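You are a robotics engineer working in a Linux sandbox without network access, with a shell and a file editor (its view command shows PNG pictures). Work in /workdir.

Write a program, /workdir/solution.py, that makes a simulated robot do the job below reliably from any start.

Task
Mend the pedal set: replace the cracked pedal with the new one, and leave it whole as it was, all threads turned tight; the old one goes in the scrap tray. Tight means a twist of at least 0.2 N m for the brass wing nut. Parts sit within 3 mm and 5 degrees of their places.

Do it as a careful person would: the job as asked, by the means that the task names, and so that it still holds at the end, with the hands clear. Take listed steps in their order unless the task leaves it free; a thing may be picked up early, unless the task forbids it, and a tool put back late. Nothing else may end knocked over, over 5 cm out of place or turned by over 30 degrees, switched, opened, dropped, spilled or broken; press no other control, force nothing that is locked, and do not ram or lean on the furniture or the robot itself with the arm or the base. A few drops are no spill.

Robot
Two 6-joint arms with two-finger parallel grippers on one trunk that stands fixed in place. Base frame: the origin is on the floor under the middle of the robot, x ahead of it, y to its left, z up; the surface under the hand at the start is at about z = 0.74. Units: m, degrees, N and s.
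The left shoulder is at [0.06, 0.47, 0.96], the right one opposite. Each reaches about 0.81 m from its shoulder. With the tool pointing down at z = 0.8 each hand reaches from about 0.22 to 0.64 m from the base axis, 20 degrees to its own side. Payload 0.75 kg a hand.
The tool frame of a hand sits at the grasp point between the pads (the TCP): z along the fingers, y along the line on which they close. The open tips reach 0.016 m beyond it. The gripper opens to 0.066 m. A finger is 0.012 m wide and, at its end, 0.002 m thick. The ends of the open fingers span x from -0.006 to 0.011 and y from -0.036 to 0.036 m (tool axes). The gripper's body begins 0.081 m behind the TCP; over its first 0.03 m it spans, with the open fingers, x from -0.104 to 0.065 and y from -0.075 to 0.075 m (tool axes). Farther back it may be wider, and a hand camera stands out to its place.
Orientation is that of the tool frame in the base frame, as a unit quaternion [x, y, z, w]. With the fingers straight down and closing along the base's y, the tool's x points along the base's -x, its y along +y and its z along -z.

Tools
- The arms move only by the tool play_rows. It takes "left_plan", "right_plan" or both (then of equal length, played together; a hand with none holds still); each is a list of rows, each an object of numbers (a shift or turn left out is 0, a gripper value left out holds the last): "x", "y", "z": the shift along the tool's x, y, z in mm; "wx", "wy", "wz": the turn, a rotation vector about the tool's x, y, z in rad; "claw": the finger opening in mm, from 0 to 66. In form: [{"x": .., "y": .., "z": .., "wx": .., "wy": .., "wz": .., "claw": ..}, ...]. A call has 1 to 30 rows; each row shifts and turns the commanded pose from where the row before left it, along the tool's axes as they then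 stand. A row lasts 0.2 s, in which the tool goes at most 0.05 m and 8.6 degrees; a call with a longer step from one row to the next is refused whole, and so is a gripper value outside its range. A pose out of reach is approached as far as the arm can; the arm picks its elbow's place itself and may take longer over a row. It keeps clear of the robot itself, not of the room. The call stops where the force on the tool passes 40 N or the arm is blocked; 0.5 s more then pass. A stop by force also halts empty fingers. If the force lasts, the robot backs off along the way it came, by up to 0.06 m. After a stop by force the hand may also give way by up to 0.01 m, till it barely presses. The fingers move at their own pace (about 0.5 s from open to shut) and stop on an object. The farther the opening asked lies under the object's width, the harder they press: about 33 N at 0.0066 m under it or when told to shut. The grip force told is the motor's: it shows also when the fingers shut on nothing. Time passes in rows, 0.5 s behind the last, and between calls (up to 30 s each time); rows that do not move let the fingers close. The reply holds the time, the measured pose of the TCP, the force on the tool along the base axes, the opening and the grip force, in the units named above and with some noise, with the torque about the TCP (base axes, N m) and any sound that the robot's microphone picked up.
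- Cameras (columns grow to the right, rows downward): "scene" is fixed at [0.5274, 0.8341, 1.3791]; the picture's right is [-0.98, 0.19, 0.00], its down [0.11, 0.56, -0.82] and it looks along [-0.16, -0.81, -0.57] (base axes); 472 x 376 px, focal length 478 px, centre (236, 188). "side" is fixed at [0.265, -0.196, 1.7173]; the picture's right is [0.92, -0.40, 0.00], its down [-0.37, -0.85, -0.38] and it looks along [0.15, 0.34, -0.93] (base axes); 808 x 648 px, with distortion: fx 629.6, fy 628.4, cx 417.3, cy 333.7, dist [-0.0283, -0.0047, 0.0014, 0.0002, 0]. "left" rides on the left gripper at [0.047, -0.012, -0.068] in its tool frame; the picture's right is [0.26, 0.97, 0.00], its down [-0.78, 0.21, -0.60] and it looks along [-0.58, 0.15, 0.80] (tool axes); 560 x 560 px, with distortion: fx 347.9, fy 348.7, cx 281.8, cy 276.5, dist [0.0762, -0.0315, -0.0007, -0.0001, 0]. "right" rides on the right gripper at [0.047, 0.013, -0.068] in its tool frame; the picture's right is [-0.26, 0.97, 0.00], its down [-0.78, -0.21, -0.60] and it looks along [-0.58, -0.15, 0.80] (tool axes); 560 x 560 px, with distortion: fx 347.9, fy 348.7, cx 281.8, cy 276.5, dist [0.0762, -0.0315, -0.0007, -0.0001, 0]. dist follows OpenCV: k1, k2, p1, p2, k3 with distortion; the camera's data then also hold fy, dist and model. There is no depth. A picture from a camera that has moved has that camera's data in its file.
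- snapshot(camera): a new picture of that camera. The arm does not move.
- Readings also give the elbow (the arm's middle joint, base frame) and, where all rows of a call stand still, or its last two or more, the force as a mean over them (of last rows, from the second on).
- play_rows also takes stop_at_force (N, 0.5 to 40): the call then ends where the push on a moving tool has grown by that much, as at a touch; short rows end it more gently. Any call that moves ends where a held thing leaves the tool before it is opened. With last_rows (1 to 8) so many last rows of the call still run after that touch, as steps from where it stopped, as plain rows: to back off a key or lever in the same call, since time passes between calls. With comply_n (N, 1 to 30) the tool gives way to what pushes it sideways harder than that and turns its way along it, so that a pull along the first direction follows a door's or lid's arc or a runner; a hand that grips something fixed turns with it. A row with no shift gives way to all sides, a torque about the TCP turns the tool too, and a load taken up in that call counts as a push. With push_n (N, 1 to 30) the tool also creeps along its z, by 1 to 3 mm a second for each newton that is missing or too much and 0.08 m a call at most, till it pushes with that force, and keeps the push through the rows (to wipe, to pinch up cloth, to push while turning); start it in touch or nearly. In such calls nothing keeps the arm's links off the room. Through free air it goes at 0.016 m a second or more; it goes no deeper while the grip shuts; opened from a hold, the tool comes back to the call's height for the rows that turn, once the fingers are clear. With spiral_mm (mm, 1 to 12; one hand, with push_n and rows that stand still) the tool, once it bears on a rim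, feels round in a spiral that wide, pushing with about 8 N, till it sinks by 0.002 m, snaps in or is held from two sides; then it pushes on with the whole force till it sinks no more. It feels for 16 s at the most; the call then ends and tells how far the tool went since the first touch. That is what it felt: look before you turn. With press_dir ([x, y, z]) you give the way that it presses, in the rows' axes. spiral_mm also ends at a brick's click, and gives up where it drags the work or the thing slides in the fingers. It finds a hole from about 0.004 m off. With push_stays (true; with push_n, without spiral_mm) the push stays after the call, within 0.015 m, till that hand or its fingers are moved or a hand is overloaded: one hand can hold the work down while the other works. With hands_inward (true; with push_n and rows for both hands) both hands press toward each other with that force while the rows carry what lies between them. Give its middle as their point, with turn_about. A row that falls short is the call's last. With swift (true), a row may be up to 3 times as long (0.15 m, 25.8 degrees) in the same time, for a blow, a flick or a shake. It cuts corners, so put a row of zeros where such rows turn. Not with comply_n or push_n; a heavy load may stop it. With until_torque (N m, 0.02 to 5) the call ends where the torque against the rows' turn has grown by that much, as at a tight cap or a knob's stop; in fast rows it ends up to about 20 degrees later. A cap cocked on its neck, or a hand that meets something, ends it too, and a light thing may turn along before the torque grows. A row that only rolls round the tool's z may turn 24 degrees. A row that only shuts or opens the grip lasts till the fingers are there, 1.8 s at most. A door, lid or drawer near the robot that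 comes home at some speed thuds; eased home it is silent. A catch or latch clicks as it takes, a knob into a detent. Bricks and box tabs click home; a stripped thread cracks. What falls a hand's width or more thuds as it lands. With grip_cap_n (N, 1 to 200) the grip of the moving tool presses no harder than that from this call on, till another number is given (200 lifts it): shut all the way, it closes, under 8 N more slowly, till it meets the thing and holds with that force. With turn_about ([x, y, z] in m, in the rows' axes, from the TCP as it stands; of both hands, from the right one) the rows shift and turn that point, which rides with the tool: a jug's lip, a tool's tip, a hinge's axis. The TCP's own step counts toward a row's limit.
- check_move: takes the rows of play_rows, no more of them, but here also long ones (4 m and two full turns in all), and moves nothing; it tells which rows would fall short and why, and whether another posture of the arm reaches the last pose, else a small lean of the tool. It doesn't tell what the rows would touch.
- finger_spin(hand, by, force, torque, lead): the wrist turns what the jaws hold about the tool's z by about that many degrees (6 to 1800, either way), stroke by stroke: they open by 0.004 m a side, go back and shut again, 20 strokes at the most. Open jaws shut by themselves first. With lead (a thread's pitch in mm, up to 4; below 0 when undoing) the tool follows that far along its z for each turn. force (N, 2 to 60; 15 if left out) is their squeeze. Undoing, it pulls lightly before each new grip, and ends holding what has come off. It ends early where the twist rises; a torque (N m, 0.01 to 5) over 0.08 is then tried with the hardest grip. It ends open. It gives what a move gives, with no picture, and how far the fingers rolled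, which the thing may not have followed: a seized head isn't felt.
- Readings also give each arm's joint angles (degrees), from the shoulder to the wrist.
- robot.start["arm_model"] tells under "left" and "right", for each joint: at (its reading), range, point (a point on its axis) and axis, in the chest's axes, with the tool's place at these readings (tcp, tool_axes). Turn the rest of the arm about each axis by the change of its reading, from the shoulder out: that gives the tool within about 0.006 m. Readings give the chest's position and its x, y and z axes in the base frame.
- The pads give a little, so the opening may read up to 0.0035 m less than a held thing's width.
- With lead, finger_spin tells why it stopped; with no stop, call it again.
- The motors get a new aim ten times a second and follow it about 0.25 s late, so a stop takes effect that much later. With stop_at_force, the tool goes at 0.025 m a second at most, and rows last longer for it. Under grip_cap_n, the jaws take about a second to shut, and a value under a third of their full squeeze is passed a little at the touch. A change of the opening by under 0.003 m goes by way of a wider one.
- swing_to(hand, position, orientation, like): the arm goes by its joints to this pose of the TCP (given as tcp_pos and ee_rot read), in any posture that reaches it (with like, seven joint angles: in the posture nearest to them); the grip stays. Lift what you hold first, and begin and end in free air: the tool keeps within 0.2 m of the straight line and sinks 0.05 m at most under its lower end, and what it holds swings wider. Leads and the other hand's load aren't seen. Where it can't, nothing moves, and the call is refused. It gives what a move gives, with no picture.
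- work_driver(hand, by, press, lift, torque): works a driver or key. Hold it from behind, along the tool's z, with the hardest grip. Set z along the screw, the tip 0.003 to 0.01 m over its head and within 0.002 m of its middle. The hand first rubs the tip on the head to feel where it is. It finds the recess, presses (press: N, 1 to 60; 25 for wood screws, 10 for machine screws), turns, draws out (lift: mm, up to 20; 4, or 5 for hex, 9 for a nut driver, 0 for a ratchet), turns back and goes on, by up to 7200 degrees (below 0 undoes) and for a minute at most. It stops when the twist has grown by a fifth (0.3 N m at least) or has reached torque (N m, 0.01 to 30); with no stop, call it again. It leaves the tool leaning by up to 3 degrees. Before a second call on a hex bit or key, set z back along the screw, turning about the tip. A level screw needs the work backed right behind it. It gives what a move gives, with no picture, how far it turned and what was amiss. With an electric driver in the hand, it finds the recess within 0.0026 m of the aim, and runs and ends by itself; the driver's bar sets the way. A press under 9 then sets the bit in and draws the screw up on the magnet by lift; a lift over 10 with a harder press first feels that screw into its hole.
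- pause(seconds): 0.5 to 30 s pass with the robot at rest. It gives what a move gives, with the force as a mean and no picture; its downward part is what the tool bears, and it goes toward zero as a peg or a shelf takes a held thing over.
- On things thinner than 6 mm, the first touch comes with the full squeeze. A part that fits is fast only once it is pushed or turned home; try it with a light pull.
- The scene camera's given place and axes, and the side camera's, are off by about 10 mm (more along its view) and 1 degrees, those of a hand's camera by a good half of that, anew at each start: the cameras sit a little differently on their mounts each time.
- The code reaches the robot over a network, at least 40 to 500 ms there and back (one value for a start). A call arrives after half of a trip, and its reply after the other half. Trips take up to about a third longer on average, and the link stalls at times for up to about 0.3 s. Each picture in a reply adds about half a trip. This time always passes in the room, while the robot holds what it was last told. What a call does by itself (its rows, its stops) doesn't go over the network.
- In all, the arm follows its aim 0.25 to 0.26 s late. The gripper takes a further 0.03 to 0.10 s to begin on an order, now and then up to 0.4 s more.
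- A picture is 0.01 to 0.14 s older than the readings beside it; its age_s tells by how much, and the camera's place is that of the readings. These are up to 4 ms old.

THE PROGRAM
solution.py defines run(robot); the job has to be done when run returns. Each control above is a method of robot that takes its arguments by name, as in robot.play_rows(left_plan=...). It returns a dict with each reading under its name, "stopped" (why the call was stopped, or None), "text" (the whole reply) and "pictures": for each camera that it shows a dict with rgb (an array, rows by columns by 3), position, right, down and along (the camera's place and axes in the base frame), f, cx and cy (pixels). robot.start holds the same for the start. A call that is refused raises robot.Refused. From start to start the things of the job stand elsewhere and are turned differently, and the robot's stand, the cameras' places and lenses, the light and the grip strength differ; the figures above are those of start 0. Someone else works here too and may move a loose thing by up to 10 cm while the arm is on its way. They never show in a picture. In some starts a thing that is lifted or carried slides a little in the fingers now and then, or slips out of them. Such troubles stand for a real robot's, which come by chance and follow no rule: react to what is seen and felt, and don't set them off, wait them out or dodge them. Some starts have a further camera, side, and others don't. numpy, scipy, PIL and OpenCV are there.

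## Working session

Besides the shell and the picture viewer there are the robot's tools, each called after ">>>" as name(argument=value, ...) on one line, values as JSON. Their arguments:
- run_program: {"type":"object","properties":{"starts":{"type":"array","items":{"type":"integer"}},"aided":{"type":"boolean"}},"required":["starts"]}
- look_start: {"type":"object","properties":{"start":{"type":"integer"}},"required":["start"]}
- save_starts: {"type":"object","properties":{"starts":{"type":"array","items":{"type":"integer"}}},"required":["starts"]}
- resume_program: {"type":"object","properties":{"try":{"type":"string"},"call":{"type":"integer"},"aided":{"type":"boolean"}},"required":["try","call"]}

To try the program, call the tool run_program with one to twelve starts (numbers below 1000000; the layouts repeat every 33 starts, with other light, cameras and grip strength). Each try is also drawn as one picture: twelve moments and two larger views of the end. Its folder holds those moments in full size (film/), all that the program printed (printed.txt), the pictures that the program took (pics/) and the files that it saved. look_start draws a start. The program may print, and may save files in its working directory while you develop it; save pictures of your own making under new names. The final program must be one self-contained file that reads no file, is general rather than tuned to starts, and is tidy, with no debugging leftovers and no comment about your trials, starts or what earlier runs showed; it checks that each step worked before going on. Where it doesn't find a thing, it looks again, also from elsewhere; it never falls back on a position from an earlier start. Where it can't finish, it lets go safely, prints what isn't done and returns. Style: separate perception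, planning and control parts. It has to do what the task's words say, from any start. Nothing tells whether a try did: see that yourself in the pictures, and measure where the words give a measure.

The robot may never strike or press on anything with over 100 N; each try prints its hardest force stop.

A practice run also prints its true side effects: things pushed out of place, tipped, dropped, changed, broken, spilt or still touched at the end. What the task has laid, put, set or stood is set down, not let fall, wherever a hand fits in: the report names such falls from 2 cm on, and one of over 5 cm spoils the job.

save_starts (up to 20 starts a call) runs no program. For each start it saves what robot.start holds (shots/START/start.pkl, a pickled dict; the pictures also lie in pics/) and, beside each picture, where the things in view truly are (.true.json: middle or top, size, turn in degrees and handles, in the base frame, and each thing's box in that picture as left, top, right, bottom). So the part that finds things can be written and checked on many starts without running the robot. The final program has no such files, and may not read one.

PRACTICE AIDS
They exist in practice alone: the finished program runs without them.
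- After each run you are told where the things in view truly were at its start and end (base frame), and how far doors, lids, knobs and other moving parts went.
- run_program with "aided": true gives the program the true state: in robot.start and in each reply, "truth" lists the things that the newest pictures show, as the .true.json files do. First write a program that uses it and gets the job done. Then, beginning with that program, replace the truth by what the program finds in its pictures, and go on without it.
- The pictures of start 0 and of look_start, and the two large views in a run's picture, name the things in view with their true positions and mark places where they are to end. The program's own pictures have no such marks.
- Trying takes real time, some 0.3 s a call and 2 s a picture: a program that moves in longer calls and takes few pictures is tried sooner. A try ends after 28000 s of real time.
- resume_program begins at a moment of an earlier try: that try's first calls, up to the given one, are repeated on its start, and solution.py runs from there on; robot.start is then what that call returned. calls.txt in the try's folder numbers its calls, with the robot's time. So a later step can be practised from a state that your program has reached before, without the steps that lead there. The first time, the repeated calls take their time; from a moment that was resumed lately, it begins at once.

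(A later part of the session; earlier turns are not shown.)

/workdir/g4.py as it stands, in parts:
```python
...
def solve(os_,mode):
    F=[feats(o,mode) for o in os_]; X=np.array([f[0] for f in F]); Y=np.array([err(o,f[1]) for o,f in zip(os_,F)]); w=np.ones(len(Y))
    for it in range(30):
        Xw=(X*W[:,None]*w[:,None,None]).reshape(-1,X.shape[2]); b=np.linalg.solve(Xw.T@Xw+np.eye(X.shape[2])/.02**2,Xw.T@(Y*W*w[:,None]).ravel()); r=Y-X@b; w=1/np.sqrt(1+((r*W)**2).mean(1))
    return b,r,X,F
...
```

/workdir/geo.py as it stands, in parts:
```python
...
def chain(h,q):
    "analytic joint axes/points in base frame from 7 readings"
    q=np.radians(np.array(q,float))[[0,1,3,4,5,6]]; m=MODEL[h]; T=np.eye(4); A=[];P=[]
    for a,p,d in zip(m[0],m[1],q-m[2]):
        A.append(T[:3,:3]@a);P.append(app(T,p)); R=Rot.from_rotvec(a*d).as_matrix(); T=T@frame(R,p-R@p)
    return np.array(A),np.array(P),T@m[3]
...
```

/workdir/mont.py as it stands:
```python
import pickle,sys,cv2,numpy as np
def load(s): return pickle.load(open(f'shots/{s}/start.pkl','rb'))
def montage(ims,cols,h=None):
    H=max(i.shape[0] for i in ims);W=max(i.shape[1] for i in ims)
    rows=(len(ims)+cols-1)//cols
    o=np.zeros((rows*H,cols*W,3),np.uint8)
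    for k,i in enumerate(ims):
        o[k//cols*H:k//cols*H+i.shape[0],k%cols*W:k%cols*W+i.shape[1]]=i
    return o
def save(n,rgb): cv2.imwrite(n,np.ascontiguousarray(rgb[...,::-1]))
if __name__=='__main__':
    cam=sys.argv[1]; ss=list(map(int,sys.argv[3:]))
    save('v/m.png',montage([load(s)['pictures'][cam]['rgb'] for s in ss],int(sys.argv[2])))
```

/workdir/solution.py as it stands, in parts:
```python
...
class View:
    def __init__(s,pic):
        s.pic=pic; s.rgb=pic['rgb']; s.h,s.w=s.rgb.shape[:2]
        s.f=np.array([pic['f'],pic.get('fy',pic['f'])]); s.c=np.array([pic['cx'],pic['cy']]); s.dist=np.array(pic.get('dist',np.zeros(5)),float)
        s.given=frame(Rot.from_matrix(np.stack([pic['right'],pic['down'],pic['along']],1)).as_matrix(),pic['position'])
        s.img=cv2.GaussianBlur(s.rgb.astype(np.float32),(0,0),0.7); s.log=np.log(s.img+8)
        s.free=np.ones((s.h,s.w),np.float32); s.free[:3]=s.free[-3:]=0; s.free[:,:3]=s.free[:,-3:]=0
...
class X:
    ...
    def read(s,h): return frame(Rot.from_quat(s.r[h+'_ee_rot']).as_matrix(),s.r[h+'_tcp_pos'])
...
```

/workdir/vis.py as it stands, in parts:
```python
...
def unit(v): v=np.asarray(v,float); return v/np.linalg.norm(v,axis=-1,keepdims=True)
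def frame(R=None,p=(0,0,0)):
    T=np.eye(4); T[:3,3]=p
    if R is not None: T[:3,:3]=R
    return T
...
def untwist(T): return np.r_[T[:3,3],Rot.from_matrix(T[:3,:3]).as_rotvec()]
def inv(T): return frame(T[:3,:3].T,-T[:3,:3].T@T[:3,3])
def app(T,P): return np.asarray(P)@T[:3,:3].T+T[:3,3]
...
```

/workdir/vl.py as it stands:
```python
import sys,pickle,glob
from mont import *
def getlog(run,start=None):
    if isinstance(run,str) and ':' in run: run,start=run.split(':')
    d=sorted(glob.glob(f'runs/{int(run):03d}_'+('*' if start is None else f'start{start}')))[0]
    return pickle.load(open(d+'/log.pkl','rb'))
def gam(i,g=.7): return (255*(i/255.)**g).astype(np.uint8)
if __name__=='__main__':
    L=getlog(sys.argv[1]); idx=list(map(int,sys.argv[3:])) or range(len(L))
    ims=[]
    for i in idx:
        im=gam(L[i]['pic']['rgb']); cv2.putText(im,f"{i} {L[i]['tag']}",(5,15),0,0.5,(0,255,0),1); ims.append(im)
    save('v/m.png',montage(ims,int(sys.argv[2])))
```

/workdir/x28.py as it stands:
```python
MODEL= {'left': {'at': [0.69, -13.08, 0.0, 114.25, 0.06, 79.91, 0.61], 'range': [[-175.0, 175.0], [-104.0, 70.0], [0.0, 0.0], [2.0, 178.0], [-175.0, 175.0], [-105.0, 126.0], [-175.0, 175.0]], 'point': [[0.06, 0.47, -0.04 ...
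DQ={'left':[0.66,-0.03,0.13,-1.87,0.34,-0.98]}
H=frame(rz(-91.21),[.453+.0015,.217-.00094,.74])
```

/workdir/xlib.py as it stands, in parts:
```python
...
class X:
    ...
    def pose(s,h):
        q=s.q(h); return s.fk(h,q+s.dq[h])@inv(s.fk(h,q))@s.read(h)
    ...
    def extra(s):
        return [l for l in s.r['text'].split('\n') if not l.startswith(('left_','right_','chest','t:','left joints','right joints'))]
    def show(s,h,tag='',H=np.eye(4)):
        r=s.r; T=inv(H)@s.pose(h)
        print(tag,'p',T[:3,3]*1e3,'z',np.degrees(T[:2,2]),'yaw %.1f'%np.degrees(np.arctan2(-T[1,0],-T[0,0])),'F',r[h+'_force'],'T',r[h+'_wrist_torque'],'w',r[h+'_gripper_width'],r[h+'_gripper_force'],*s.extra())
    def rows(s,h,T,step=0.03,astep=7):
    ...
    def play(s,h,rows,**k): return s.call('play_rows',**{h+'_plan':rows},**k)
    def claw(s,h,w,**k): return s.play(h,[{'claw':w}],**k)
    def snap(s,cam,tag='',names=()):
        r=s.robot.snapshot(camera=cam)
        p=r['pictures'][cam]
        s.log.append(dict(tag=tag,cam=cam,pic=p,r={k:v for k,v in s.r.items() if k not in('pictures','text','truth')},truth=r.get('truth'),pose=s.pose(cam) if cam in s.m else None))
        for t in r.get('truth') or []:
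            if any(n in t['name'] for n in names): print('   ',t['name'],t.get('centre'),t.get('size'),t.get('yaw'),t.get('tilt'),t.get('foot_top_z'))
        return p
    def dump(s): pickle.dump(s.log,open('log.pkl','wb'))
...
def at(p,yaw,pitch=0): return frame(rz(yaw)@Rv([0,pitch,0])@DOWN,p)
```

```bash
cd /workdir
cat > ctl.py <<'E'
JOINTS=[0,1,3,4,5,6]
class Chain:
    def __init__(s,model,chest):
        s.axes=unit(np.array(model['axis'])[JOINTS]); s.points=np.array(model['point'])[JOINTS]+chest
        s.zero=np.radians(model['at'])[JOINTS]; s.limits=np.radians(model['range'])[JOINTS]
        s.tool=frame(Rot.from_matrix(np.array(model['tool_axes']).T).as_matrix(),np.array(model['tcp'])+chest); s.shoulder=s.points[1]
    def fk(s,q,jac=False):
        T=np.eye(4);A=[];P=[]
        for a,p,d in zip(s.axes,s.points,q-s.zero):
            A.append(T[:3,:3]@a);P.append(T[:3,:3]@p+T[:3,3]); R=cv2.Rodrigues(a*d)[0]; T=T@frame(R,p-R@p)
        T=T@s.tool
        return (T,np.vstack([np.cross(A,T[:3,3]-P).T,np.array(A).T])) if jac else T
    def ik(s,T,q):
        q=q.copy()
        for _ in range(40):
            F,J=s.fk(q,True); e=np.r_[T[:3,3]-F[:3,3],cv2.Rodrigues(T[:3,:3]@F[:3,:3].T)[0][:,0]]
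            if abs(e).max()<2e-6: break
            d=np.linalg.solve(J.T@J+1e-7*np.eye(6),J.T@e); q+=d/max(1,abs(d).max()/.5); q[2]=max(q[2],.02)
        return q
    def lag(s,q):
        r=np.linalg.norm((app(s.fk(q),[0,0,-.15])-s.shoulder)[:2])
        return np.radians([0,-2.3*r,-.55,0,0,0]),np.radians([.27,1.5*r,.43,.18,.13,.4])
class Arm:
    def __init__(s,x,h,model,dq):
        s.x=x;s.h=h;s.chain=Chain(model,np.array([0,0,.96])); s.dq=np.radians(dq); s.slack=np.zeros(6); s.q=None; s.update()
    def update(s,step=None):
        r=s.x.r; q=s.chain.ik(frame(Rot.from_quat(r[s.h+'_ee_rot']).as_matrix(),r[s.h+'_tcp_pos']),np.radians(r[s.h+'_joint angles'])[JOINTS])
        s.q=q; s.pose=s.chain.fk(q+s.dq)
    def path(s,T,step,astep):
        T0=s.pose; w=Rot.from_matrix(T0[:3,:3].T@T[:3,:3]).as_rotvec(); d=T[:3,3]-T0[:3,3]
        n=int(max(1,np.ceil(np.linalg.norm(d)/step),np.ceil(np.degrees(np.linalg.norm(w))/astep)))
        return [frame(T0[:3,:3]@Rot.from_rotvec(w*i/n).as_matrix(),T0[:3,3]+d*i/n) for i in range(1,n+1)]
    def follow(s,poses,**k):
        c=s.chain
        for i in range(0,len(poses),30):
            q=s.q; slack=s.slack.copy(); sag,band=c.lag(q); aim=c.fk(q+sag+slack); rows=[]
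            for T in poses[i:i+30]:
                nq=c.ik(T,q+s.dq)-s.dq; sag,band=c.lag(nq); d=nq-q; f=np.clip(d/np.radians(.12),-1,1)
                slack=np.clip(f*band+(1-abs(f))*slack*.8,-band,band); q=nq; new=c.fk(q+sag+slack); v=untwist(inv(aim)@new); aim=new
                rows.append(dict(zip(('x','y','z','wx','wy','wz'),map(float,np.r_[v[:3]*1e3,v[3:]]))))
            q0=s.q; r=s.x.call('play_rows',**{s.h+'_plan':rows},**k)
            if r['stopped']: s.slack[:]=0; return r
            seen=np.clip(slack+q-s.q,-band,band); moved=np.clip((abs(s.q-q0)-np.radians(.15))/np.radians(.3),0,1)*.7
            s.slack=seen+moved*(slack-seen)
        return r
    def error(s,T):
        e=untwist(inv(s.pose)@T); return max(np.linalg.norm(e[:3]),np.linalg.norm(e[3:])*.06)
    def go(s,T,it=1,step=.03,tol=.0005,**k):
        for j in range(it):
            if s.error(T)<tol: break
            r=s.follow(s.path(T,step,7),**k)
            if r['stopped']: print('STOP',r['stopped']); break
        return s.x.r
class Y(X):
    def __init__(s,robot,model,dq):
        X.__init__(s,robot,model,dq); s.a={h:Arm(s,h,model[h],dq.get(h,np.zeros(6))) for h in model}
    def call(s,name,**k):
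        r=X.call(s,name,**k)
        for a in s.a.values(): a.update()
        return r
    def go(s,h,T,**k): return s.a[h].go(T,**k)
E
cat > e.py <<'E'
def run(robot):
    x=Y(robot,MODEL,DQ); h='left'
    try:
        x.go('right',at([0.3,-0.3,1.0],0))
        T=H@at([-.092,.018,.135],90)
        x.go(h,frame(None,[0,0,.04])@T); x.claw(h,50)
        for z in(.135,.135,.135,.125,.115,.105,.098,.094,.094,.094): x.go(h,H@at([-.092,.018,z],90),tol=0); print(app(inv(H),x.pose(h)[:3,3])*1e3-[-92,18,z*1e3],end='')
        print(); x.claw(h,0); x.show(h,'grip',H); x.snap(h,'grip')
        for i in range(6):
            t=x.r['t']; x.call('finger_spin',hand=h,by=-540,lead=-1.0,force=20); x.show(h,'spin %.0f'%(x.r['t']-t),H); x.snap(h,'t',['nut'])
    finally: x.dump()
E
cat vis.py xlib.py ctl.py x28.py e.py > solution.py
```

```text
(no output)
```

>>> run_program(starts=[28], aided=true)

```text
start 28: the program ran to its end; ended at 208 s after 27 calls; force stops 0; side effects: pedal cover is still touched; pedal nut is still touched; picture: runs/008_start28/film.png
truly, at the start (base frame, m): pedal housing middle [0.453, 0.217, 0.783], turned -91.0 degrees; left pedal middle [0.424, 0.284, 0.779], turned -91.0 degrees; middle pedal middle [0.423, 0.217, 0.779], turned -91.0 degrees; new pedal middle [0.381, -0.015, 0.75], turned 78.0 degrees; housing cover middle [0.453, 0.217, 0.815], turned -91.0 degrees; brass wing nut middle [0.472, 0.309, 0.822], turned -91.0 degrees; brass wing nut middle [0.47, 0.125, 0.822], turned -91.0 degrees; cracked pedal middle [0.422, 0.151, 0.779], turned -91.0 degrees; brass scrap top [0.427, -0.202, 0.744], turned -90.0 degrees; felt hammer head middle [0.339, 0.565, 0.779], turned -90.0 degrees; scrap tray middle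 [0.427, -0.202, 0.754], turned -90.0 degrees; hammer rest rail middle [0.432, 0.492, 0.748], turned -1.0 degrees; felt hammer head middle [0.339, 0.597, 0.779], turned -90.0 degrees; felt hammer head middle [0.339, 0.629, 0.779], turned -90.0 degrees; felt hammer head middle [0.339, 0.661, 0.779], turned -90.0 degrees; head rack middle [0.335, 0.645, 0.761], turned -90.0 degrees
truly, at the end (base frame, m): pedal housing middle [0.453, 0.217, 0.783], turned -91.0 degrees; left pedal middle [0.424, 0.284, 0.779], turned -91.0 degrees; middle pedal middle [0.423, 0.218, 0.779], turned -91.0 degrees; new pedal middle [0.381, -0.015, 0.75], turned 78.0 degrees; housing cover middle [0.453, 0.217, 0.815], turned -91.0 degrees; brass wing nut middle [0.473, 0.309, 0.822], turned -24.0 degrees; brass wing nut middle [0.47, 0.125, 0.822], turned -91.0 degrees; cracked pedal middle [0.422, 0.151, 0.779], turned -91.0 degrees; brass scrap top [0.427, -0.202, 0.744], turned -90.0 degrees; hammer rest rail middle [0.432, 0.492, 0.748], turned -1.0 degrees; white mailer left inner wall middle [0.355, -0.393, 0.741], turned to 0.0 degrees (shut 90.0, open 0.0); felt hammer head middle [0.339, 0.565, 0.779], turned -90.0 degrees; white mailer left wall top middle [0.355, -0.425, 0.741], turned to 0.0 degrees (shut 90.0, open 0.0); scrap tray middle [0.427, -0.202, 0.754], turned -90.0 degrees; white mailer left outer wall middle [0.355, -0.457, 0.741], turned to -0.0 degrees (shut 90.0, open 0.0); white mailer left front ear middle [0.268, -0.464, 0.741], turned to -0.0 degrees (shut 90.0, open 0.0)
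truly, parts that move: white mailer left inner wall turns from 90 (shut) to 0 (open) degrees: 0 at the start, 0 to 0 on the way, 0 at the end; white mailer left wall top turns from 90 (shut) to 0 (open) degrees: 0 at the start, 0 to 0 on the way, 0 at the end; white mailer left outer wall turns from 90 (shut) to 0 (open) degrees: -0 at the start, -0 to -0 on the way, -0 at the end; white mailer left back ear turns from 90 (shut) to 0 (open) degrees: 0 at the start, 0 to 0 on the way, 0 at the end; white mailer left front ear turns from 90 (shut) to 0 (open) degrees: -0 at the start, -0 to -0 on the way, -0 at the end
[-1.29  0.17  0.27][-0.16  0.15 -0.66][-0.45 -0.25 -0.55][1.27 2.25 1.54][ 0.27 -0.51  0.56][ 0.74  0.66 -0.13][ 0.3   0.03 -0.11][-0.11 -1.32 -1.51][ 0.63  0.51 -0.71][-0.03  0.   -2.49]
grip p [-93.25  18.06  91.39] z [-0.13 -0.2 ] yaw 90.0 F [10.1, -5.1, -0.6] T [0.23, 0.09, -0.07] w 0.036 33.4
spin 47 p [-94.66  11.69  89.  ] z [1.   0.15] yaw -114.7 F [3.8, -0.5, 3.6] T [0.02, 0.1, 0.02] w 0.012 18.1 fingers rolled: -132.0 strokes: 4 stopped: the grip shut on nothing
    brass wing nut [0.472, 0.309, 0.822] [0.038, 0.014, 0.019] -2.0 0 [0.813, 0.832]
    brass wing nut [0.47, 0.125, 0.822] [0.038, 0.014, 0.019] -91.0 0 [0.812, 0.831]
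spin 34 p [-95.62  12.11  91.67] z [ 3.32 -1.08] yaw -111.8 F [-3.8, -3.5, -0.3] T [0.1, -0.23, -0.07] w 0.012 17.7 fingers rolled: -3.0 strokes: 3 stopped: the arm has no room for the strokes
    brass wing nut [0.473, 0.309, 0.822] [0.038, 0.014, 0.019] 0.0 0 [0.813, 0.832]
    brass wing nut [0.47, 0.125, 0.822] [0.038, 0.014, 0.019] -91.0 0 [0.812, 0.831]
spin 42 p [-97.52  11.65  91.14] z [ 2.76 -0.85] yaw -138.4 F [0.5, 1.2, -0.8] T [-0.05, -0.18, -0.12] w 0.0121 17.7 fingers rolled: -3.0 strokes: 3 stopped: the arm has no room for the strokes
    brass wing nut [0.472, 0.309, 0.822] [0.038, 0.014, 0.019] -24.0 0 [0.813, 0.832]
    brass wing nut [0.47, 0.125, 0.822] [0.038, 0.014, 0.019] -91.0 0 [0.812, 0.831]
spin 68 p [-109.48   19.41   86.65] z [ 4.53 -1.75] yaw -108.0 F [1.2, 3.4, 1.8] T [-0.04, 0.16, 0.13] w 0.0448 17.7 fingers rolled: -2.0 strokes: 2 stopped: the grip shut on nothing
    brass wing nut [0.472, 0.309, 0.822] [0.038, 0.014, 0.019] -24.0 0 [0.813, 0.832]
    brass wing nut [0.47, 0.125, 0.822] [0.038, 0.014, 0.019] -91.0 0 [0.812, 0.831]
spin 2 p [-109.48   19.3    86.65] z [ 4.53 -1.73] yaw -107.6 F [4.8, 0.4, 4.4] T [0.43, 0.1, 0.44] w 0.0448 19.7 fingers rolled: 0.0 strokes: 0 stopped: the jaws are shut, and hold nothing
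    brass wing nut [0.473, 0.309, 0.822] [0.038, 0.014, 0.019] -24.0 0 [0.813, 0.832]
    brass wing nut [0.47, 0.125, 0.822] [0.038, 0.014, 0.019] -91.0 0 [0.812, 0.831]
spin 1 p [-109.47   19.34   86.67] z [ 4.53 -1.72] yaw -107.6 F [-2.6, 1.4, 1.8] T [0.01, -0.1, 0.22] w 0.0448 19.5 fingers rolled: 0.0 strokes: 0 stopped: the jaws are shut, and hold nothing
    brass wing nut [0.473, 0.309, 0.822] [0.038, 0.014, 0.019] -24.0 0 [0.813, 0.832]
    brass wing nut [0.47, 0.125, 0.822] [0.038, 0.014, 0.019] -91.0 0 [0.812, 0.831]
```

```bash
cd /workdir
cat > e.py <<'E'
def run(robot):
    x=Y(robot,MODEL,DQ); h='left'; A=x.a[h]
    try:
        x.go('right',at([0.3,-0.3,1.0],0))
        P=lambda z,yaw: H@at([-.092,.018,z],yaw)
        x.go(h,P(.17,0)); x.claw(h,46); x.go(h,P(.125,0),it=2); x.go(h,P(.100,0),it=2,step=.01); x.go(h,P(.0925,0),it=3,step=.003)
        z=.0925
        for i in range(30):
            x.claw(h,0); p0=app(inv(H),x.pose(h)[:3,3])*1e3; w=x.r['left_gripper_width']
            x.play(h,[{'wz':-np.pi/9}]*9); A.slack[5]=-np.radians(.4); p1=app(inv(H),x.pose(h)[:3,3])*1e3
            x.play(h,[{'z':-5}]*2); p2=app(inv(H),x.pose(h)[:3,3])*1e3; F=x.r['left_force']
            print(i,p0,p1,p2,w,F,*x.extra())
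            if i%4==0 or p2[2]-p1[2]>5: x.snap(h,'t',['nut'])
            if p2[2]-p1[2]>5: break
            x.play(h,[{'z':5}]*2)
            x.claw(h,46); x.play(h,[{'wz':np.pi/9}]*9); A.slack[5]=np.radians(.4); z+=.0005; x.go(h,P(z,0),it=2,tol=.001)
    finally: x.dump()
E
cat vis.py xlib.py ctl.py x28.py e.py > solution.py
```

```text
(no output)
```

>>> run_program(starts=[28], aided=true)

```text
start 28: the program ran to its end; ended at 144 s after 113 calls; force stops 0; side effects: pedal nut is still touched; picture: runs/009_start28/film.png
truly, at the start (base frame, m): pedal housing middle [0.453, 0.217, 0.783], turned -91.0 degrees; left pedal middle [0.424, 0.284, 0.779], turned -91.0 degrees; middle pedal middle [0.423, 0.217, 0.779], turned -91.0 degrees; new pedal middle [0.381, -0.015, 0.75], turned 78.0 degrees; housing cover middle [0.453, 0.217, 0.815], turned -91.0 degrees; brass wing nut middle [0.472, 0.309, 0.822], turned -91.0 degrees; brass wing nut middle [0.47, 0.125, 0.822], turned -91.0 degrees; cracked pedal middle [0.422, 0.151, 0.779], turned -91.0 degrees; brass scrap top [0.427, -0.202, 0.744], turned -90.0 degrees; felt hammer head middle [0.339, 0.565, 0.779], turned -90.0 degrees; scrap tray middle [0.427, -0.202, 0.754], turned -90.0 degrees; hammer rest rail middle [0.432, 0.492, 0.748], turned -1.0 degrees; felt hammer head middle [0.339, 0.597, 0.779], turned -90.0 degrees; felt hammer head middle [0.339, 0.629, 0.779], turned -90.0 degrees; felt hammer head middle [0.339, 0.661, 0.779], turned -90.0 degrees; head rack middle [0.335, 0.645, 0.761], turned -90.0 degrees
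truly, at the end (base frame, m): pedal housing middle [0.456, 0.22, 0.783], turned -91.0 degrees; left pedal middle [0.428, 0.287, 0.779], turned -91.0 degrees; middle pedal middle [0.427, 0.221, 0.779], turned -91.0 degrees; new pedal middle [0.381, -0.015, 0.75], turned 78.0 degrees; housing cover middle [0.456, 0.22, 0.815], turned -91.0 degrees; brass wing nut middle [0.475, 0.307, 0.836], turned 68.0 degrees; brass wing nut middle [0.472, 0.128, 0.822], turned -91.0 degrees; cracked pedal middle [0.425, 0.155, 0.779], turned -91.0 degrees; brass scrap top [0.427, -0.202, 0.744], turned -90.0 degrees; hammer rest rail middle [0.432, 0.492, 0.748], turned -1.0 degrees; white mailer left inner wall middle [0.355, -0.393, 0.741], turned to 0.0 degrees (shut 90.0, open 0.0); white mailer left wall top middle [0.355, -0.425, 0.741], turned to 0.0 degrees (shut 90.0, open 0.0); felt hammer head middle [0.339, 0.565, 0.779], turned -90.0 degrees; scrap tray middle [0.427, -0.202, 0.754], turned -90.0 degrees; white mailer left outer wall middle [0.355, -0.457, 0.741], turned to -0.0 degrees (shut 90.0, open 0.0); white mailer left front ear middle [0.268, -0.464, 0.741], turned to -0.0 degrees (shut 90.0, open 0.0)
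truly, parts that move: white mailer left inner wall turns from 90 (shut) to 0 (open) degrees: 0 at the start, 0 to 0 on the way, 0 at the end; white mailer left wall top turns from 90 (shut) to 0 (open) degrees: 0 at the start, 0 to 0 on the way, 0 at the end; white mailer left outer wall turns from 90 (shut) to 0 (open) degrees: -0 at the start, -0 to -0 on the way, -0 at the end; white mailer left back ear turns from 90 (shut) to 0 (open) degrees: 0 at the start, 0 to 0 on the way, 0 at the end; white mailer left front ear turns from 90 (shut) to 0 (open) degrees: -0 at the start, -0 to -0 on the way, -0 at the end
0 [-92.2   15.27  90.39] [-94.61  15.54  90.41] [-95.31  13.55  91.13] 0.0128 [4.7, -1.5, -13.2]
    brass wing nut [0.472, 0.309, 0.822] [0.038, 0.014, 0.019] 88.0 0 [0.813, 0.832]
    brass wing nut [0.47, 0.125, 0.822] [0.038, 0.014, 0.019] -91.0 0 [0.812, 0.831]
1 [-91.76  15.2   91.11] [-96.39  15.23  91.83] [-97.09  13.44  92.15] 0.0125 [7.1, -2.2, -13.2]
2 [-90.55  15.43  93.39] [-99.32  15.47  93.83] [-99.61  14.47  94.23] 0.0128 [-1.9, 2.2, -8.4]
3 [-90.68  16.16  94.52] [-99.51  16.7   95.06] [-99.4   16.3   95.35] 0.0129 [-3.3, 2.6, -6.9]
4 [-91.25  17.09  93.77] [-99.17  17.34  94.3 ] [-99.16  16.83  94.6 ] 0.0128 [3.0, 0.9, -9.4]
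    brass wing nut [0.475, 0.31, 0.824] [0.038, 0.014, 0.019] 86.0 0 [0.815, 0.834]
    brass wing nut [0.471, 0.126, 0.822] [0.038, 0.014, 0.019] -91.0 0 [0.812, 0.831]
5 [-91.93  16.94  94.25] [-98.8   16.87  94.71] [-98.9   16.38  94.91] 0.0128 [5.0, -1.0, -11.3]
6 [-90.95  15.83  94.2 ] [-100.39   15.68   94.75] [-100.79   14.58   95.06] 0.0129 [1.3, 2.6, -13.8]
7 [-92.08  15.7   94.98] [-100.49   15.78   95.55] [-100.49   15.48   95.75] 0.0128 [6.9, -0.9, -11.9]
8 [-92.06  17.28  96.08] [-100.51   17.47   96.54] [-101.1    15.57   96.85] 0.0126 [1.9, 1.3, -11.8]
    brass wing nut [0.474, 0.312, 0.826] [0.038, 0.014, 0.019] 82.0 0 [0.817, 0.836]
    brass wing nut [0.471, 0.128, 0.822] [0.038, 0.014, 0.019] -91.0 0 [0.812, 0.831]
9 [-90.32  18.11  97.26] [-103.08   20.52   97.45] [-103.07   20.02   97.85] 0.013 [-3.4, 3.9, -7.1]
10 [-93.    19.35  97.36] [-99.92  18.48  98.03] [-100.43   16.28   98.24] 0.0121 [1.0, 2.0, -13.4]
11 [-92.11  18.11  96.58] [-101.75   19.43   96.83] [-101.66   19.13   97.12] 0.0121 [-1.3, 3.7, -5.5]
12 [-92.3   17.93 100.  ] [-101.02   18.36  100.13] [-99.8  17.7 107. ] 0.0121 [1.2, 1.2, -6.3]
    brass wing nut [0.476, 0.309, 0.836] [0.038, 0.014, 0.019] 68.0 0 [0.826, 0.845]
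    brass wing nut [0.472, 0.128, 0.822] [0.038, 0.014, 0.019] -91.0 0 [0.812, 0.831]
```

```bash
cd /workdir
mkdir -p src; cat > src/a_geometry.py <<'E'
# ======================================================================================
# Geometry
# ======================================================================================

UP = np.array([0.0, 0.0, 1.0])
DOWN_AXES = np.diag([-1.0, 1.0, -1.0])
rad = np.radians


def unit(v):
    v = np.asarray(v, float)
    return v / np.maximum(np.linalg.norm(v, axis=-1, keepdims=True), 1e-12)


def norm(v):
    return float(np.linalg.norm(v))


def wrap(angle, period=2 * np.pi):
    return (angle + period / 2) % period - period / 2


def rotation(vector):
    return cv2.Rodrigues(np.asarray(vector, float))[0]


def rotvec(R):
    return Rotation.from_matrix(R).as_rotvec()


def frame(R=None, p=(0, 0, 0)):
    T = np.eye(4)
    T[:3, 3] = p
    if R is not None:
        T[:3, :3] = R
    return T


def shift(x=0.0, y=0.0, z=0.0):
    return frame(None, (x, y, z))


def level(x, y, z, yaw):
    """The frame of a thing that stands upright."""
    return frame(rotation([0, 0, yaw]), (x, y, z))


def downward(p, yaw=0.0, pitch=0.0):
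    """A tool pose with the fingers down; a positive pitch leans the wrist toward `yaw`."""
    return frame(rotation([0, 0, yaw]) @ rotation([0, pitch, 0]) @ DOWN_AXES, p)


def twist(v):
    return frame(rotation(v[3:6]), v[:3])


def untwist(T):
    return np.r_[T[:3, 3], rotvec(T[:3, :3])]


def inv(T):
    return frame(T[:3, :3].T, -T[:3, :3].T @ T[:3, 3])


def apply(T, points):
    return np.asarray(points, float) @ T[:3, :3].T + T[:3, 3]


def yaw_of(T):
    return float(np.arctan2(T[1, 0], T[0, 0]))


def tilt_of(T):
    return float(np.arccos(np.clip(T[2, 2], -1, 1)))


def blend(A, B, t):
    """The pose a share `t` of the way from A to B."""
    turn = rotvec(A[:3, :3].T @ B[:3, :3])
    return frame(A[:3, :3] @ rotation(turn * t), A[:3, 3] + t * (B[:3, 3] - A[:3, 3]))


class Chain:
    """Kinematics of one arm, from the model in robot.start."""

    JOINTS = [0, 1, 3, 4, 5, 6]

    def __init__(self, model, chest):
        pick = self.JOINTS
        self.axes = unit(np.array(model["axis"])[pick]) @ chest[:3, :3].T
        self.points = apply(chest, np.array(model["point"])[pick])
        self.zero = rad(model["at"])[pick]
        self.limits = rad(model["range"])[pick]
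        axes = Rotation.from_matrix(np.array(model["tool_axes"]).T).as_matrix()
        self.tool = chest @ frame(axes, model["tcp"])
        self.shoulder = self.points[1]
        self.span = norm(self.points[2] - self.points[1]) + norm(self.points[4] - self.points[2])
        self.hand_length = norm(self.tool[:3, 3] - self.points[4])

    def forward(self, q, jacobian=False):
        T, axes, points = np.eye(4), [], []
        for axis, point, angle in zip(self.axes, self.points, q - self.zero):
            axes.append(T[:3, :3] @ axis)
            points.append(T[:3, :3] @ point + T[:3, 3])
            R = rotation(axis * angle)
            T = T @ frame(R, point - R @ point)
        T = T @ self.tool
        if not jacobian:
            return T
        return T, np.vstack([np.cross(axes, T[:3, 3] - points).T, np.array(axes).T])

    def inverse(self, T, q):
        """The joint angles for T that are reached from `q`."""
        q = q.copy()
        for _ in range(40):
            F, J = self.forward(q, True)
            error = np.r_[T[:3, 3] - F[:3, 3], rotvec(T[:3, :3] @ F[:3, :3].T)]
            if abs(error).max() < 2e-6:
                break
            step = np.linalg.solve(J.T @ J + 1e-7 * np.eye(6), J.T @ error)
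            q += step / max(1.0, abs(step).max() / 0.5)
            q[2] = max(q[2], 0.02)
        return q

    def stretch(self, T):
        """The distance from the shoulder to the wrist, less the most it can be."""
        return norm(apply(T, [0, 0, -self.hand_length]) - self.shoulder) - self.span


E
cat > src/b_vision.py <<'E'
# ======================================================================================
# Perception: pictures, outline models and fitting one to the other
# ======================================================================================

BRIGHTER = unit([1, 1, 1])
BLUER = unit([-1, 0, 1])
ANY = np.zeros(3)


def sample(image, uv):
    """The image at real-valued pixel places of any array shape."""
    uv = np.asarray(uv, np.float32)
    flat = uv.reshape(-1, 2)
    count = len(flat)
    grid = np.concatenate([flat, np.zeros((1024 - count % 1024, 2), np.float32)])
    values = cv2.remap(image, grid.reshape(-1, 1024, 2), None, cv2.INTER_LINEAR,
                       borderMode=cv2.BORDER_REPLICATE)
    return values.reshape((-1,) + image.shape[2:])[:count].reshape(uv.shape[:-1] + image.shape[2:])


class View:
    """One picture with its lens and its camera's pose (camera to base)."""

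    def __init__(self, picture):
        self.rgb = picture["rgb"]
        self.focal = np.array([picture["f"], picture.get("fy", picture["f"])])
        self.centre = np.array([picture["cx"], picture["cy"]])
        self.dist = np.array(picture.get("dist", np.zeros(5)), float)
        axes = np.stack([picture["right"], picture["down"], picture["along"]], 1)
        self.pose = frame(Rotation.from_matrix(axes).as_matrix(), picture["position"])
        self.image = cv2.GaussianBlur(self.rgb.astype(np.float32), (0, 0), 0.7)
        self.free = np.zeros(self.rgb.shape[:2], np.float32)
        self.free[3:-3, 3:-3] = 1

    def pixels(self, points):
        """Pixel places of points in camera axes."""
        z = np.maximum(points[..., 2], 1e-3)
        x, y = points[..., 0] / z, points[..., 1] / z
        k1, k2, p1, p2, k3 = self.dist
        r2 = np.minimum(x * x + y * y, 2.0)
        gain = 1 + r2 * (k1 + r2 * (k2 + r2 * k3))
        bent = np.stack([x * gain + 2 * p1 * x * y + p2 * (r2 + 2 * x * x),
                         y * gain + p1 * (r2 + 2 * y * y) + 2 * p2 * x * y], -1)
        return bent * self.focal + self.centre

    def project(self, points):
        return self.pixels(apply(inv(self.pose), points))

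    def hide(self, outline, margin=4):
        """Leave the inside of a pixel polygon out of all further measuring."""
        mask = np.zeros(self.free.shape, np.uint8)
        cv2.fillPoly(mask, [np.clip(outline, -5000, 5000).astype(np.int32)], 1)
        self.free *= 1 - cv2.dilate(mask, np.ones((2 * margin + 1,) * 2, np.uint8))

    def edges(self, uv, normal, reach, contrast, count=3):
        """The strongest edges along each normal: their offsets in pixels and strengths."""
        steps = np.arange(-reach - 2.5, reach + 2.51, 0.5)
        line = uv[:, None] + steps[None, :, None] * normal[:, None]
        side = np.c_[-normal[:, 1], normal[:, 0]][:, None]
        profile = sum(sample(self.image, line + k * side) for k in (-1.2, 0, 1.2)) / 3
        slope = np.linalg.norm(profile[:, 2:] - profile[:, :-2], axis=2)
        before, at, after = slope[:, 1:-3], slope[:, 2:-2], slope[:, 3:-1]
        change = np.log((profile[:, 6:] + 10) / (profile[:, :-6] + 10))
        strength = np.where(contrast.any(1)[:, None], (change * contrast[:, None]).sum(2),
                            np.linalg.norm(change, axis=2) * 0.6)
        strength = strength * ((at > before) & (at >= after))
        offset = steps[3:-3] + 0.25 * (before - after) / np.minimum(before - 2 * at + after, -1e-6)
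        best = np.argsort(-strength, 1)[:, :count]
        return np.take_along_axis(offset, best, 1), np.take_along_axis(strength, best, 1)


class Shape:
    """Points on the edges of a thing, with the two faces that meet at each, and its solids.

    An edge is used where it is an outline (one face seen), a `crease` also where both are
    seen. `contrast` tells how the colour changes from the inside out, if that is known.
    """

    def __init__(self):
        self.table = np.zeros((0, 18))
        self.solids = []

    def add(self, points, tangent, face_a, face_b, bevel=0.0, crease=False, contrast=ANY,
            weight=1.0):
        count = len(points)
        columns = [np.broadcast_to(v, (count, 3))
                   for v in (points, unit(tangent), unit(face_a), unit(face_b), contrast)]
        extra = np.broadcast_to([bevel, crease, weight], (count, 3))
        self.table = np.vstack([self.table, np.hstack(columns + [extra])])

    def line(self, start, end, face_a, face_b, step=0.005, **kind):
        start, end = np.array(start, float), np.array(end, float)
        count = max(1, int(round(norm(end - start) / step)))
        points = start + ((np.arange(count) + 0.5) / count)[:, None] * (end - start)
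        self.add(points, end - start, face_a, face_b, **kind)

    def prism(self, outline, low, high, parts="tb", **kind):
        """Top (t), upright (s) and bottom (b) edges over an anticlockwise outline."""
        outline = np.array(outline, float)
        along = unit(np.roll(outline, -1, 0) - outline)
        faces = np.c_[along[:, 1], -along[:, 0], np.zeros(len(outline))]
        for i, (a, b) in enumerate(zip(outline, np.roll(outline, -1, 0))):
            if "t" in parts:
                self.line([*a, high], [*b, high], faces[i], UP, **kind)
            if "b" in parts:
                self.line([*a, low], [*b, low], faces[i], -UP, **kind)
            if "s" in parts:
                self.line([*a, low], [*a, high], faces[i - 1], faces[i], **kind)

    def box(self, low, high, parts="tsb", **kind):
        (x0, y0, z0), (x1, y1, z1) = low, high
        self.prism([(x0, y0), (x1, y0), (x1, y1), (x0, y1)], z0, z1, parts, **kind)
        self.solids.append((np.array(low, float), np.array(high, float)))

    def ring(self, centre, radius, count, hole=False, face=UP, **kind):
        angle = np.arange(count) * 2 * np.pi / count
        out = np.c_[np.cos(angle), np.sin(angle), np.zeros(count)]
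        self.add(np.array(centre) + radius * out, np.cross(UP, out), face, -out if hole else out,
                 **kind)

    def include(self, other, offset=(0, 0, 0), edges=True):
        if edges:
            table = other.table.copy()
            table[:, :3] += offset
            self.table = np.vstack([self.table, table])
        self.solids += [(low + offset, high + offset) for low, high in other.solids]
        return self

    def hidden(self, points, eye):
        """Which of the points lie behind one of the solids."""
        if not self.solids or not len(points):
            return np.zeros(len(points), bool)
        low, high = np.array(self.solids).transpose(1, 0, 2)[:, :, None]
        ray = unit(eye - points)
        ray = np.where(abs(ray) < 1e-9, 1e-9, ray)
        a, b = (low + 0.0006 - points) / ray, (high - 0.0006 - points) / ray
        near, far = np.minimum(a, b).max(2), np.maximum(a, b).min(2)
        return ((near < far) & (far > 0.002) & (near < norm(eye - points[0]))).any(0)

    def outline(self, view, to_camera):
        """The edge points that the view shows: points, pixels, outward normals, table rows."""
        eye = inv(to_camera)[:3, 3]
        t = self.table
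        ray = unit(eye - t[:, :3])
        a, b = (ray * t[:, 6:9]).sum(1), (ray * t[:, 9:12]).sum(1)
        rim = a * b < 0
        keep = rim | ((t[:, 16] > 0) & (a > 0))
        t, ray, rim = t[keep], ray[keep], rim[keep]
        corner = t[:, 6:9] + t[:, 9:12]
        out = unit(np.cross(t[:, 3:6], ray))
        lean = np.where(rim, (out * corner).sum(1), (out * t[:, 9:12]).sum(1))
        out *= np.where(lean < 0, -1, 1)[:, None]
        points = t[:, :3] + t[:, 15:16] * (np.where(rim[:, None], out, unit(corner)) - corner)
        in_camera = apply(to_camera, points)
        uv = view.pixels(in_camera)
        along = unit(view.pixels(apply(to_camera, points + 1e-4 * t[:, 3:6])) - uv)
        normal = np.c_[along[:, 1], -along[:, 0]]
        outward = view.pixels(apply(to_camera, points + 1e-4 * out)) - uv
        normal *= np.where((outward * normal).sum(1) < 0, -1, 1)[:, None]
        seen = (sample(view.free, uv) > 0.9) & (in_camera[:, 2] > 0.02)
        seen[seen] = ~self.hidden(t[seen, :3], eye)
        return points[seen], uv[seen], normal[seen], t[seen]


class Fit(NamedTuple):
    x: np.ndarray         # the fitted numbers
    share: float          # how much of the outline in sight lies on an edge
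    count: int            # how many points do
    spread: np.ndarray    # standard deviation of each number
    shares: list          # the share in each view


def refine(views, shapes, place, start, prior, reaches=(10, 6, 4, 2.5, 2), mean=None,
           jitter=(0.0003, 0.0012)):
    """Fit numbers x so that the shape, placed by place(x, view) in camera axes, lies on edges.

    `prior` is the standard deviation of x about `mean`; each view may also be off by `jitter`.
    """
    if isinstance(shapes, Shape):
        shapes = [shapes] * len(views)
    size = len(start)
    x = np.r_[start, np.zeros(6 * len(views))]
    centre = np.r_[start if mean is None else mean, np.zeros(6 * len(views))]
    stiffness = 1 / np.r_[prior, np.tile(np.repeat(jitter, 3), len(views))] ** 2

    def placed(values, k):
        return twist(values[size + 6 * k:size + 6 * k + 6]) @ place(values[:size], views[k])

    for reach in reaches:
        found = []
        for k, (view, shape) in enumerate(zip(views, shapes)):
            points, uv, normal, rows = shape.outline(view, placed(x, k))
            offset, strength = view.edges(uv, normal, reach, rows[:, 12:15])
            strength = np.clip(strength, 0, 0.25) * (strength > 0.045) / 0.25
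            T = place(x[:size], view)
            chain = np.stack([untwist(place(x[:size] + 1e-6 * e, view) @ inv(T)) / 1e-6
                              for e in np.eye(size)], 1)
            found.append((points, uv, normal, offset, strength, rows[:, 17], chain))
        for scale in (reach / 2, reach / 3, reach / 4, reach / 5):
            H, g, hits = np.diag(stiffness), stiffness * (centre - x), []
            for k, (points, uv, normal, offset, strength, weight, chain) in enumerate(found):
                P = apply(placed(x, k), points)
                gap = offset - ((views[k].pixels(P) - uv) * normal).sum(1)[:, None]
                score = strength / (1 + (gap / scale) ** 2)
                pick = np.arange(len(P)), score.argmax(1)
                gap, w = gap[pick], score[pick] * weight / max(scale, 0.6) ** 2
                hits.append((abs(gap) < 1.2) & (strength[pick] > 0))
                slope = normal * views[k].focal / P[:, 2:]
                slope = np.c_[slope, -(slope * P[:, :2]).sum(1) / P[:, 2]]
                J6 = np.c_[slope, np.cross(P, slope)]
                J = np.c_[J6 @ chain, J6]
                columns = np.r_[np.arange(size), size + 6 * k + np.arange(6)]
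                H[np.ix_(columns, columns)] += J.T @ (J * w[:, None])
                g[columns] += J.T @ (w * gap)
            x = x + np.linalg.solve(H, g)
    every = np.concatenate(hits)
    return Fit(x[:size], float(every.sum() / max(len(every), 1)), int(every.sum()),
               np.sqrt(np.diag(np.linalg.inv(H)))[:size],
               [float(h.sum() / max(len(h), 1)) for h in hits])


E
cat > src/c_models.py <<'E'
# ======================================================================================
# Perception: what the things look like
# ======================================================================================

# A finger's outline against the picture, as (x, distance out from the pad, z) in tool axes:
# across the tip, back along the pad's far side, and back along the near outer side.
FINGER_EDGES = np.array([[[0.0069, 0.0001, 0.0166], [-0.0041, 0.0001, 0.0163]],
                         [[-0.0022, 0.0001, 0.0158], [-0.0254, 0.0065, -0.0482]],
                         [[0.0080, 0.0025, 0.0158], [0.0175, 0.0225, -0.0312]]])
FINGER_TIP = 0.016

# The pedal set in its own frame: x to the player's right, y to the back, z up from the bench.
HALF_LENGTH, HALF_WIDTH = 0.125, 0.0675
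RIM_TOP, COVER_TOP, HANDLE_TOP = 0.060, 0.072, 0.0944
STUDS = np.array([[-0.092, 0.018], [0.092, 0.018]])
PEDAL_SLOTS = (-0.06, 0.0, 0.06)


def camera_mount(hand):
    """Where a hand's camera is meant to sit (camera to tool)."""
    side = 1 if hand == "right" else -1
    along = unit([-0.5770, -0.1526 * side, 0.8023])
    right = unit([-0.1526 * side, 0.5770, 0])
    return frame(np.stack([right, np.cross(along, right), along], 1),
                 [0.0474, 0.0125 * side, -0.0675])


def finger_edges(width, side):
    edges = FINGER_EDGES.copy()
    edges[..., 1] = side * (edges[..., 1] + width / 2)
    return edges


def finger_shape(width):
    shape = Shape()
    for side in (-1, 1):
        tip, far, near = finger_edges(width, side)
        inward = np.array([0, -side, 0])
        for edge, out, first, last, count in ((tip, inward, 0.15, 0.85, 6),
                                              (far, inward, 0.04, 1.0, 24),
                                              (near, np.array([1, 0, 0]), 0.04, 1.0, 20)):
            points = edge[0] + np.linspace(first, last, count)[:, None] * (edge[1] - edge[0])
            facing = unit([0.047, 0, -0.068] - points)
            shape.add(points, edge[1] - edge[0], facing, unit(out - 0.0 * facing), crease=True,
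                      contrast=BRIGHTER)
    return shape


def cover_shape():
    shape = Shape()
    shape.box([-HALF_LENGTH, -HALF_WIDTH, RIM_TOP], [HALF_LENGTH, HALF_WIDTH, COVER_TOP], "t",
              bevel=0.0025, contrast=BLUER, step=0.006)
    shape.box([-0.046, -0.019, COVER_TOP], [0.046, 0.019, HANDLE_TOP], "")
    for x in (-0.026, 0.026):
        shape.ring([x, 0, HANDLE_TOP], 0.0108, 24, hole=True, crease=True, contrast=-BRIGHTER)
    return shape


def closed_shape():
    shape = cover_shape()
    shape.box([-HALF_LENGTH, -HALF_WIDTH, 0.0003], [HALF_LENGTH, HALF_WIDTH, RIM_TOP], "sb",
              bevel=0.001, contrast=BLUER, step=0.006)
    for x in PEDAL_SLOTS:
        shape.box([x - 0.009, -0.09, 0.03], [x + 0.009, 0.094, 0.046], "")
        shape.box([x - 0.02 + 0.2 * x, -0.153, 0.03], [x + 0.02 + 0.2 * x, -0.09, 0.042], "")
    return shape


E
cat > build.py <<'E'
import glob,sys
HEAD='''import time
from typing import NamedTuple

import cv2
import numpy as np
from scipy.spatial.transform import Rotation

'''
def source(extra=()):
    return HEAD+''.join(open(f).read() for f in sorted(glob.glob('src/*.py')))+''.join(open(f).read() for f in extra)
if __name__=='__main__': open('solution.py','w').write(source(sys.argv[1:]))
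E
cat > dev.py <<'E'
import build,pickle,glob,json
exec(compile(build.source(),'src','exec'))
from mont import load,montage,save
from vl import getlog,gam
np.set_printoptions(precision=3,suppress=True,linewidth=200)
def chain_of(st,h): return Chain(st['arm_model'][h],frame(np.array(st['chest axes']).T,st['chest position']))
def draw(V,S,T,im=None,z=1,col=(0,255,0),org=(0,0),nrm=0):
    if im is None: im=cv2.resize(gam(V.rgb),None,fx=z,fy=z,interpolation=cv2.INTER_CUBIC)
    P,uv,n,t=S.outline(V,T); f=lambda a:tuple(np.round(((a-org+.5)*z-.5)*8).astype(int).tolist())
    for a,b in zip(uv,n):
        cv2.circle(im,f(a),8,col,-1,cv2.LINE_AA,3)
        if nrm: cv2.line(im,f(a),f(a+nrm*b),(255,0,0),1,cv2.LINE_AA,3)
    return im
def truthT(truth,name='housing cover'):
    t=[t for t in truth if t['name']==name][0]; return level(*t['centre'][:2],.74,rad(t['yaw']))
E
cat > src/d_hand_eye.py <<'E'
# ======================================================================================
# Perception: finding the cameras on the hands, and the joints' true zero
# ======================================================================================


def find_mount(hand, views, width):
    """Where the hand's camera truly sits (camera to tool), from the open fingers' outline."""
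    meant, shape = camera_mount(hand), finger_shape(width)
    points, _, normal, _ = shape.outline(views[0], inv(meant))
    steps = np.arange(-0.02, 0.0201, 0.001)
    moves = np.stack(np.meshgrid(steps, steps, steps[::2]), -1).reshape(-1, 3)
    uv = views[0].pixels(apply(inv(meant), points)[None] - moves[:, None])
    bright = np.mean([np.log(view.image.max(2) + 8) for view in views], 0)
    bright = cv2.GaussianBlur(bright, (0, 0), 2.5)
    inside = sample(views[0].free, uv)
    step = np.clip(sample(bright, uv + 5 * normal) - sample(bright, uv - 5 * normal), -0.3, 0.6)
    score = (step * inside).sum(1) / np.maximum(inside.sum(1), 60)

    def mount(x):
        return meant @ twist(x)

    fit = refine(views, shape, lambda x, view: inv(mount(x)),
                 np.r_[moves[score.argmax()], 0, 0, 0], [0.007] * 3 + [0.007] * 3,
                 mean=np.zeros(6), jitter=(1e-6, 1e-6))
    return mount(fit.x), fit


def hide_fingers(view, mount, width):
    for side in (-1, 1):
        _, far, near = finger_edges(width, side)
        t = np.linspace(0, 1, 12)[:, None]
        far = view.pixels(apply(inv(mount), far[0] + 1.1 * t * (far[1] - far[0])))
        near = view.pixels(apply(inv(mount), near[0] + 1.5 * t * (near[1] - near[0])))
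        border = [[2500 * side, near[-1, 1]], [2500 * side, 3000], [far[-1, 0], 3000]]
        view.hide(np.vstack([far[::-1], near, border]))


E
cat > t1.py <<'E'
from dev import *
FM,FV=pickle.load(open('fm.pkl','rb')); D=[]
for s in range(33):
    st=load(s)
    for k,h in enumerate(('left','right')):
        V=View(st['pictures'][h]); M,f=find_mount(h,[V],st[h+'_gripper_width'])
        d=np.r_[M[:3,3]-camera_mount(h)[:3,3],rotvec(camera_mount(h)[:3,:3].T@M[:3,:3])]-FV[2*s+k]; D.append(np.r_[d*1e3,f.share,f.count])
D=np.array(D); print(D.mean(0),D.std(0),abs(D-D.mean(0)).max(0),D[:,6].min(),sep='\n')
save('v/m.png',draw(V,finger_shape(.066),inv(M),nrm=6))
E
time python3 t1.py
```

```text
[-0.164  0.097 -1.254  0.802 -0.521  0.262  0.972 78.576]
[0.236 0.688 0.89  0.611 3.275 2.01  0.024 7.939]
[ 1.885  5.521  7.166  1.841 26.091 16.105  0.087 20.576]
0.8846153846153846
real	0m27.389s
user	0m23.821s
sys	0m6.634s
```

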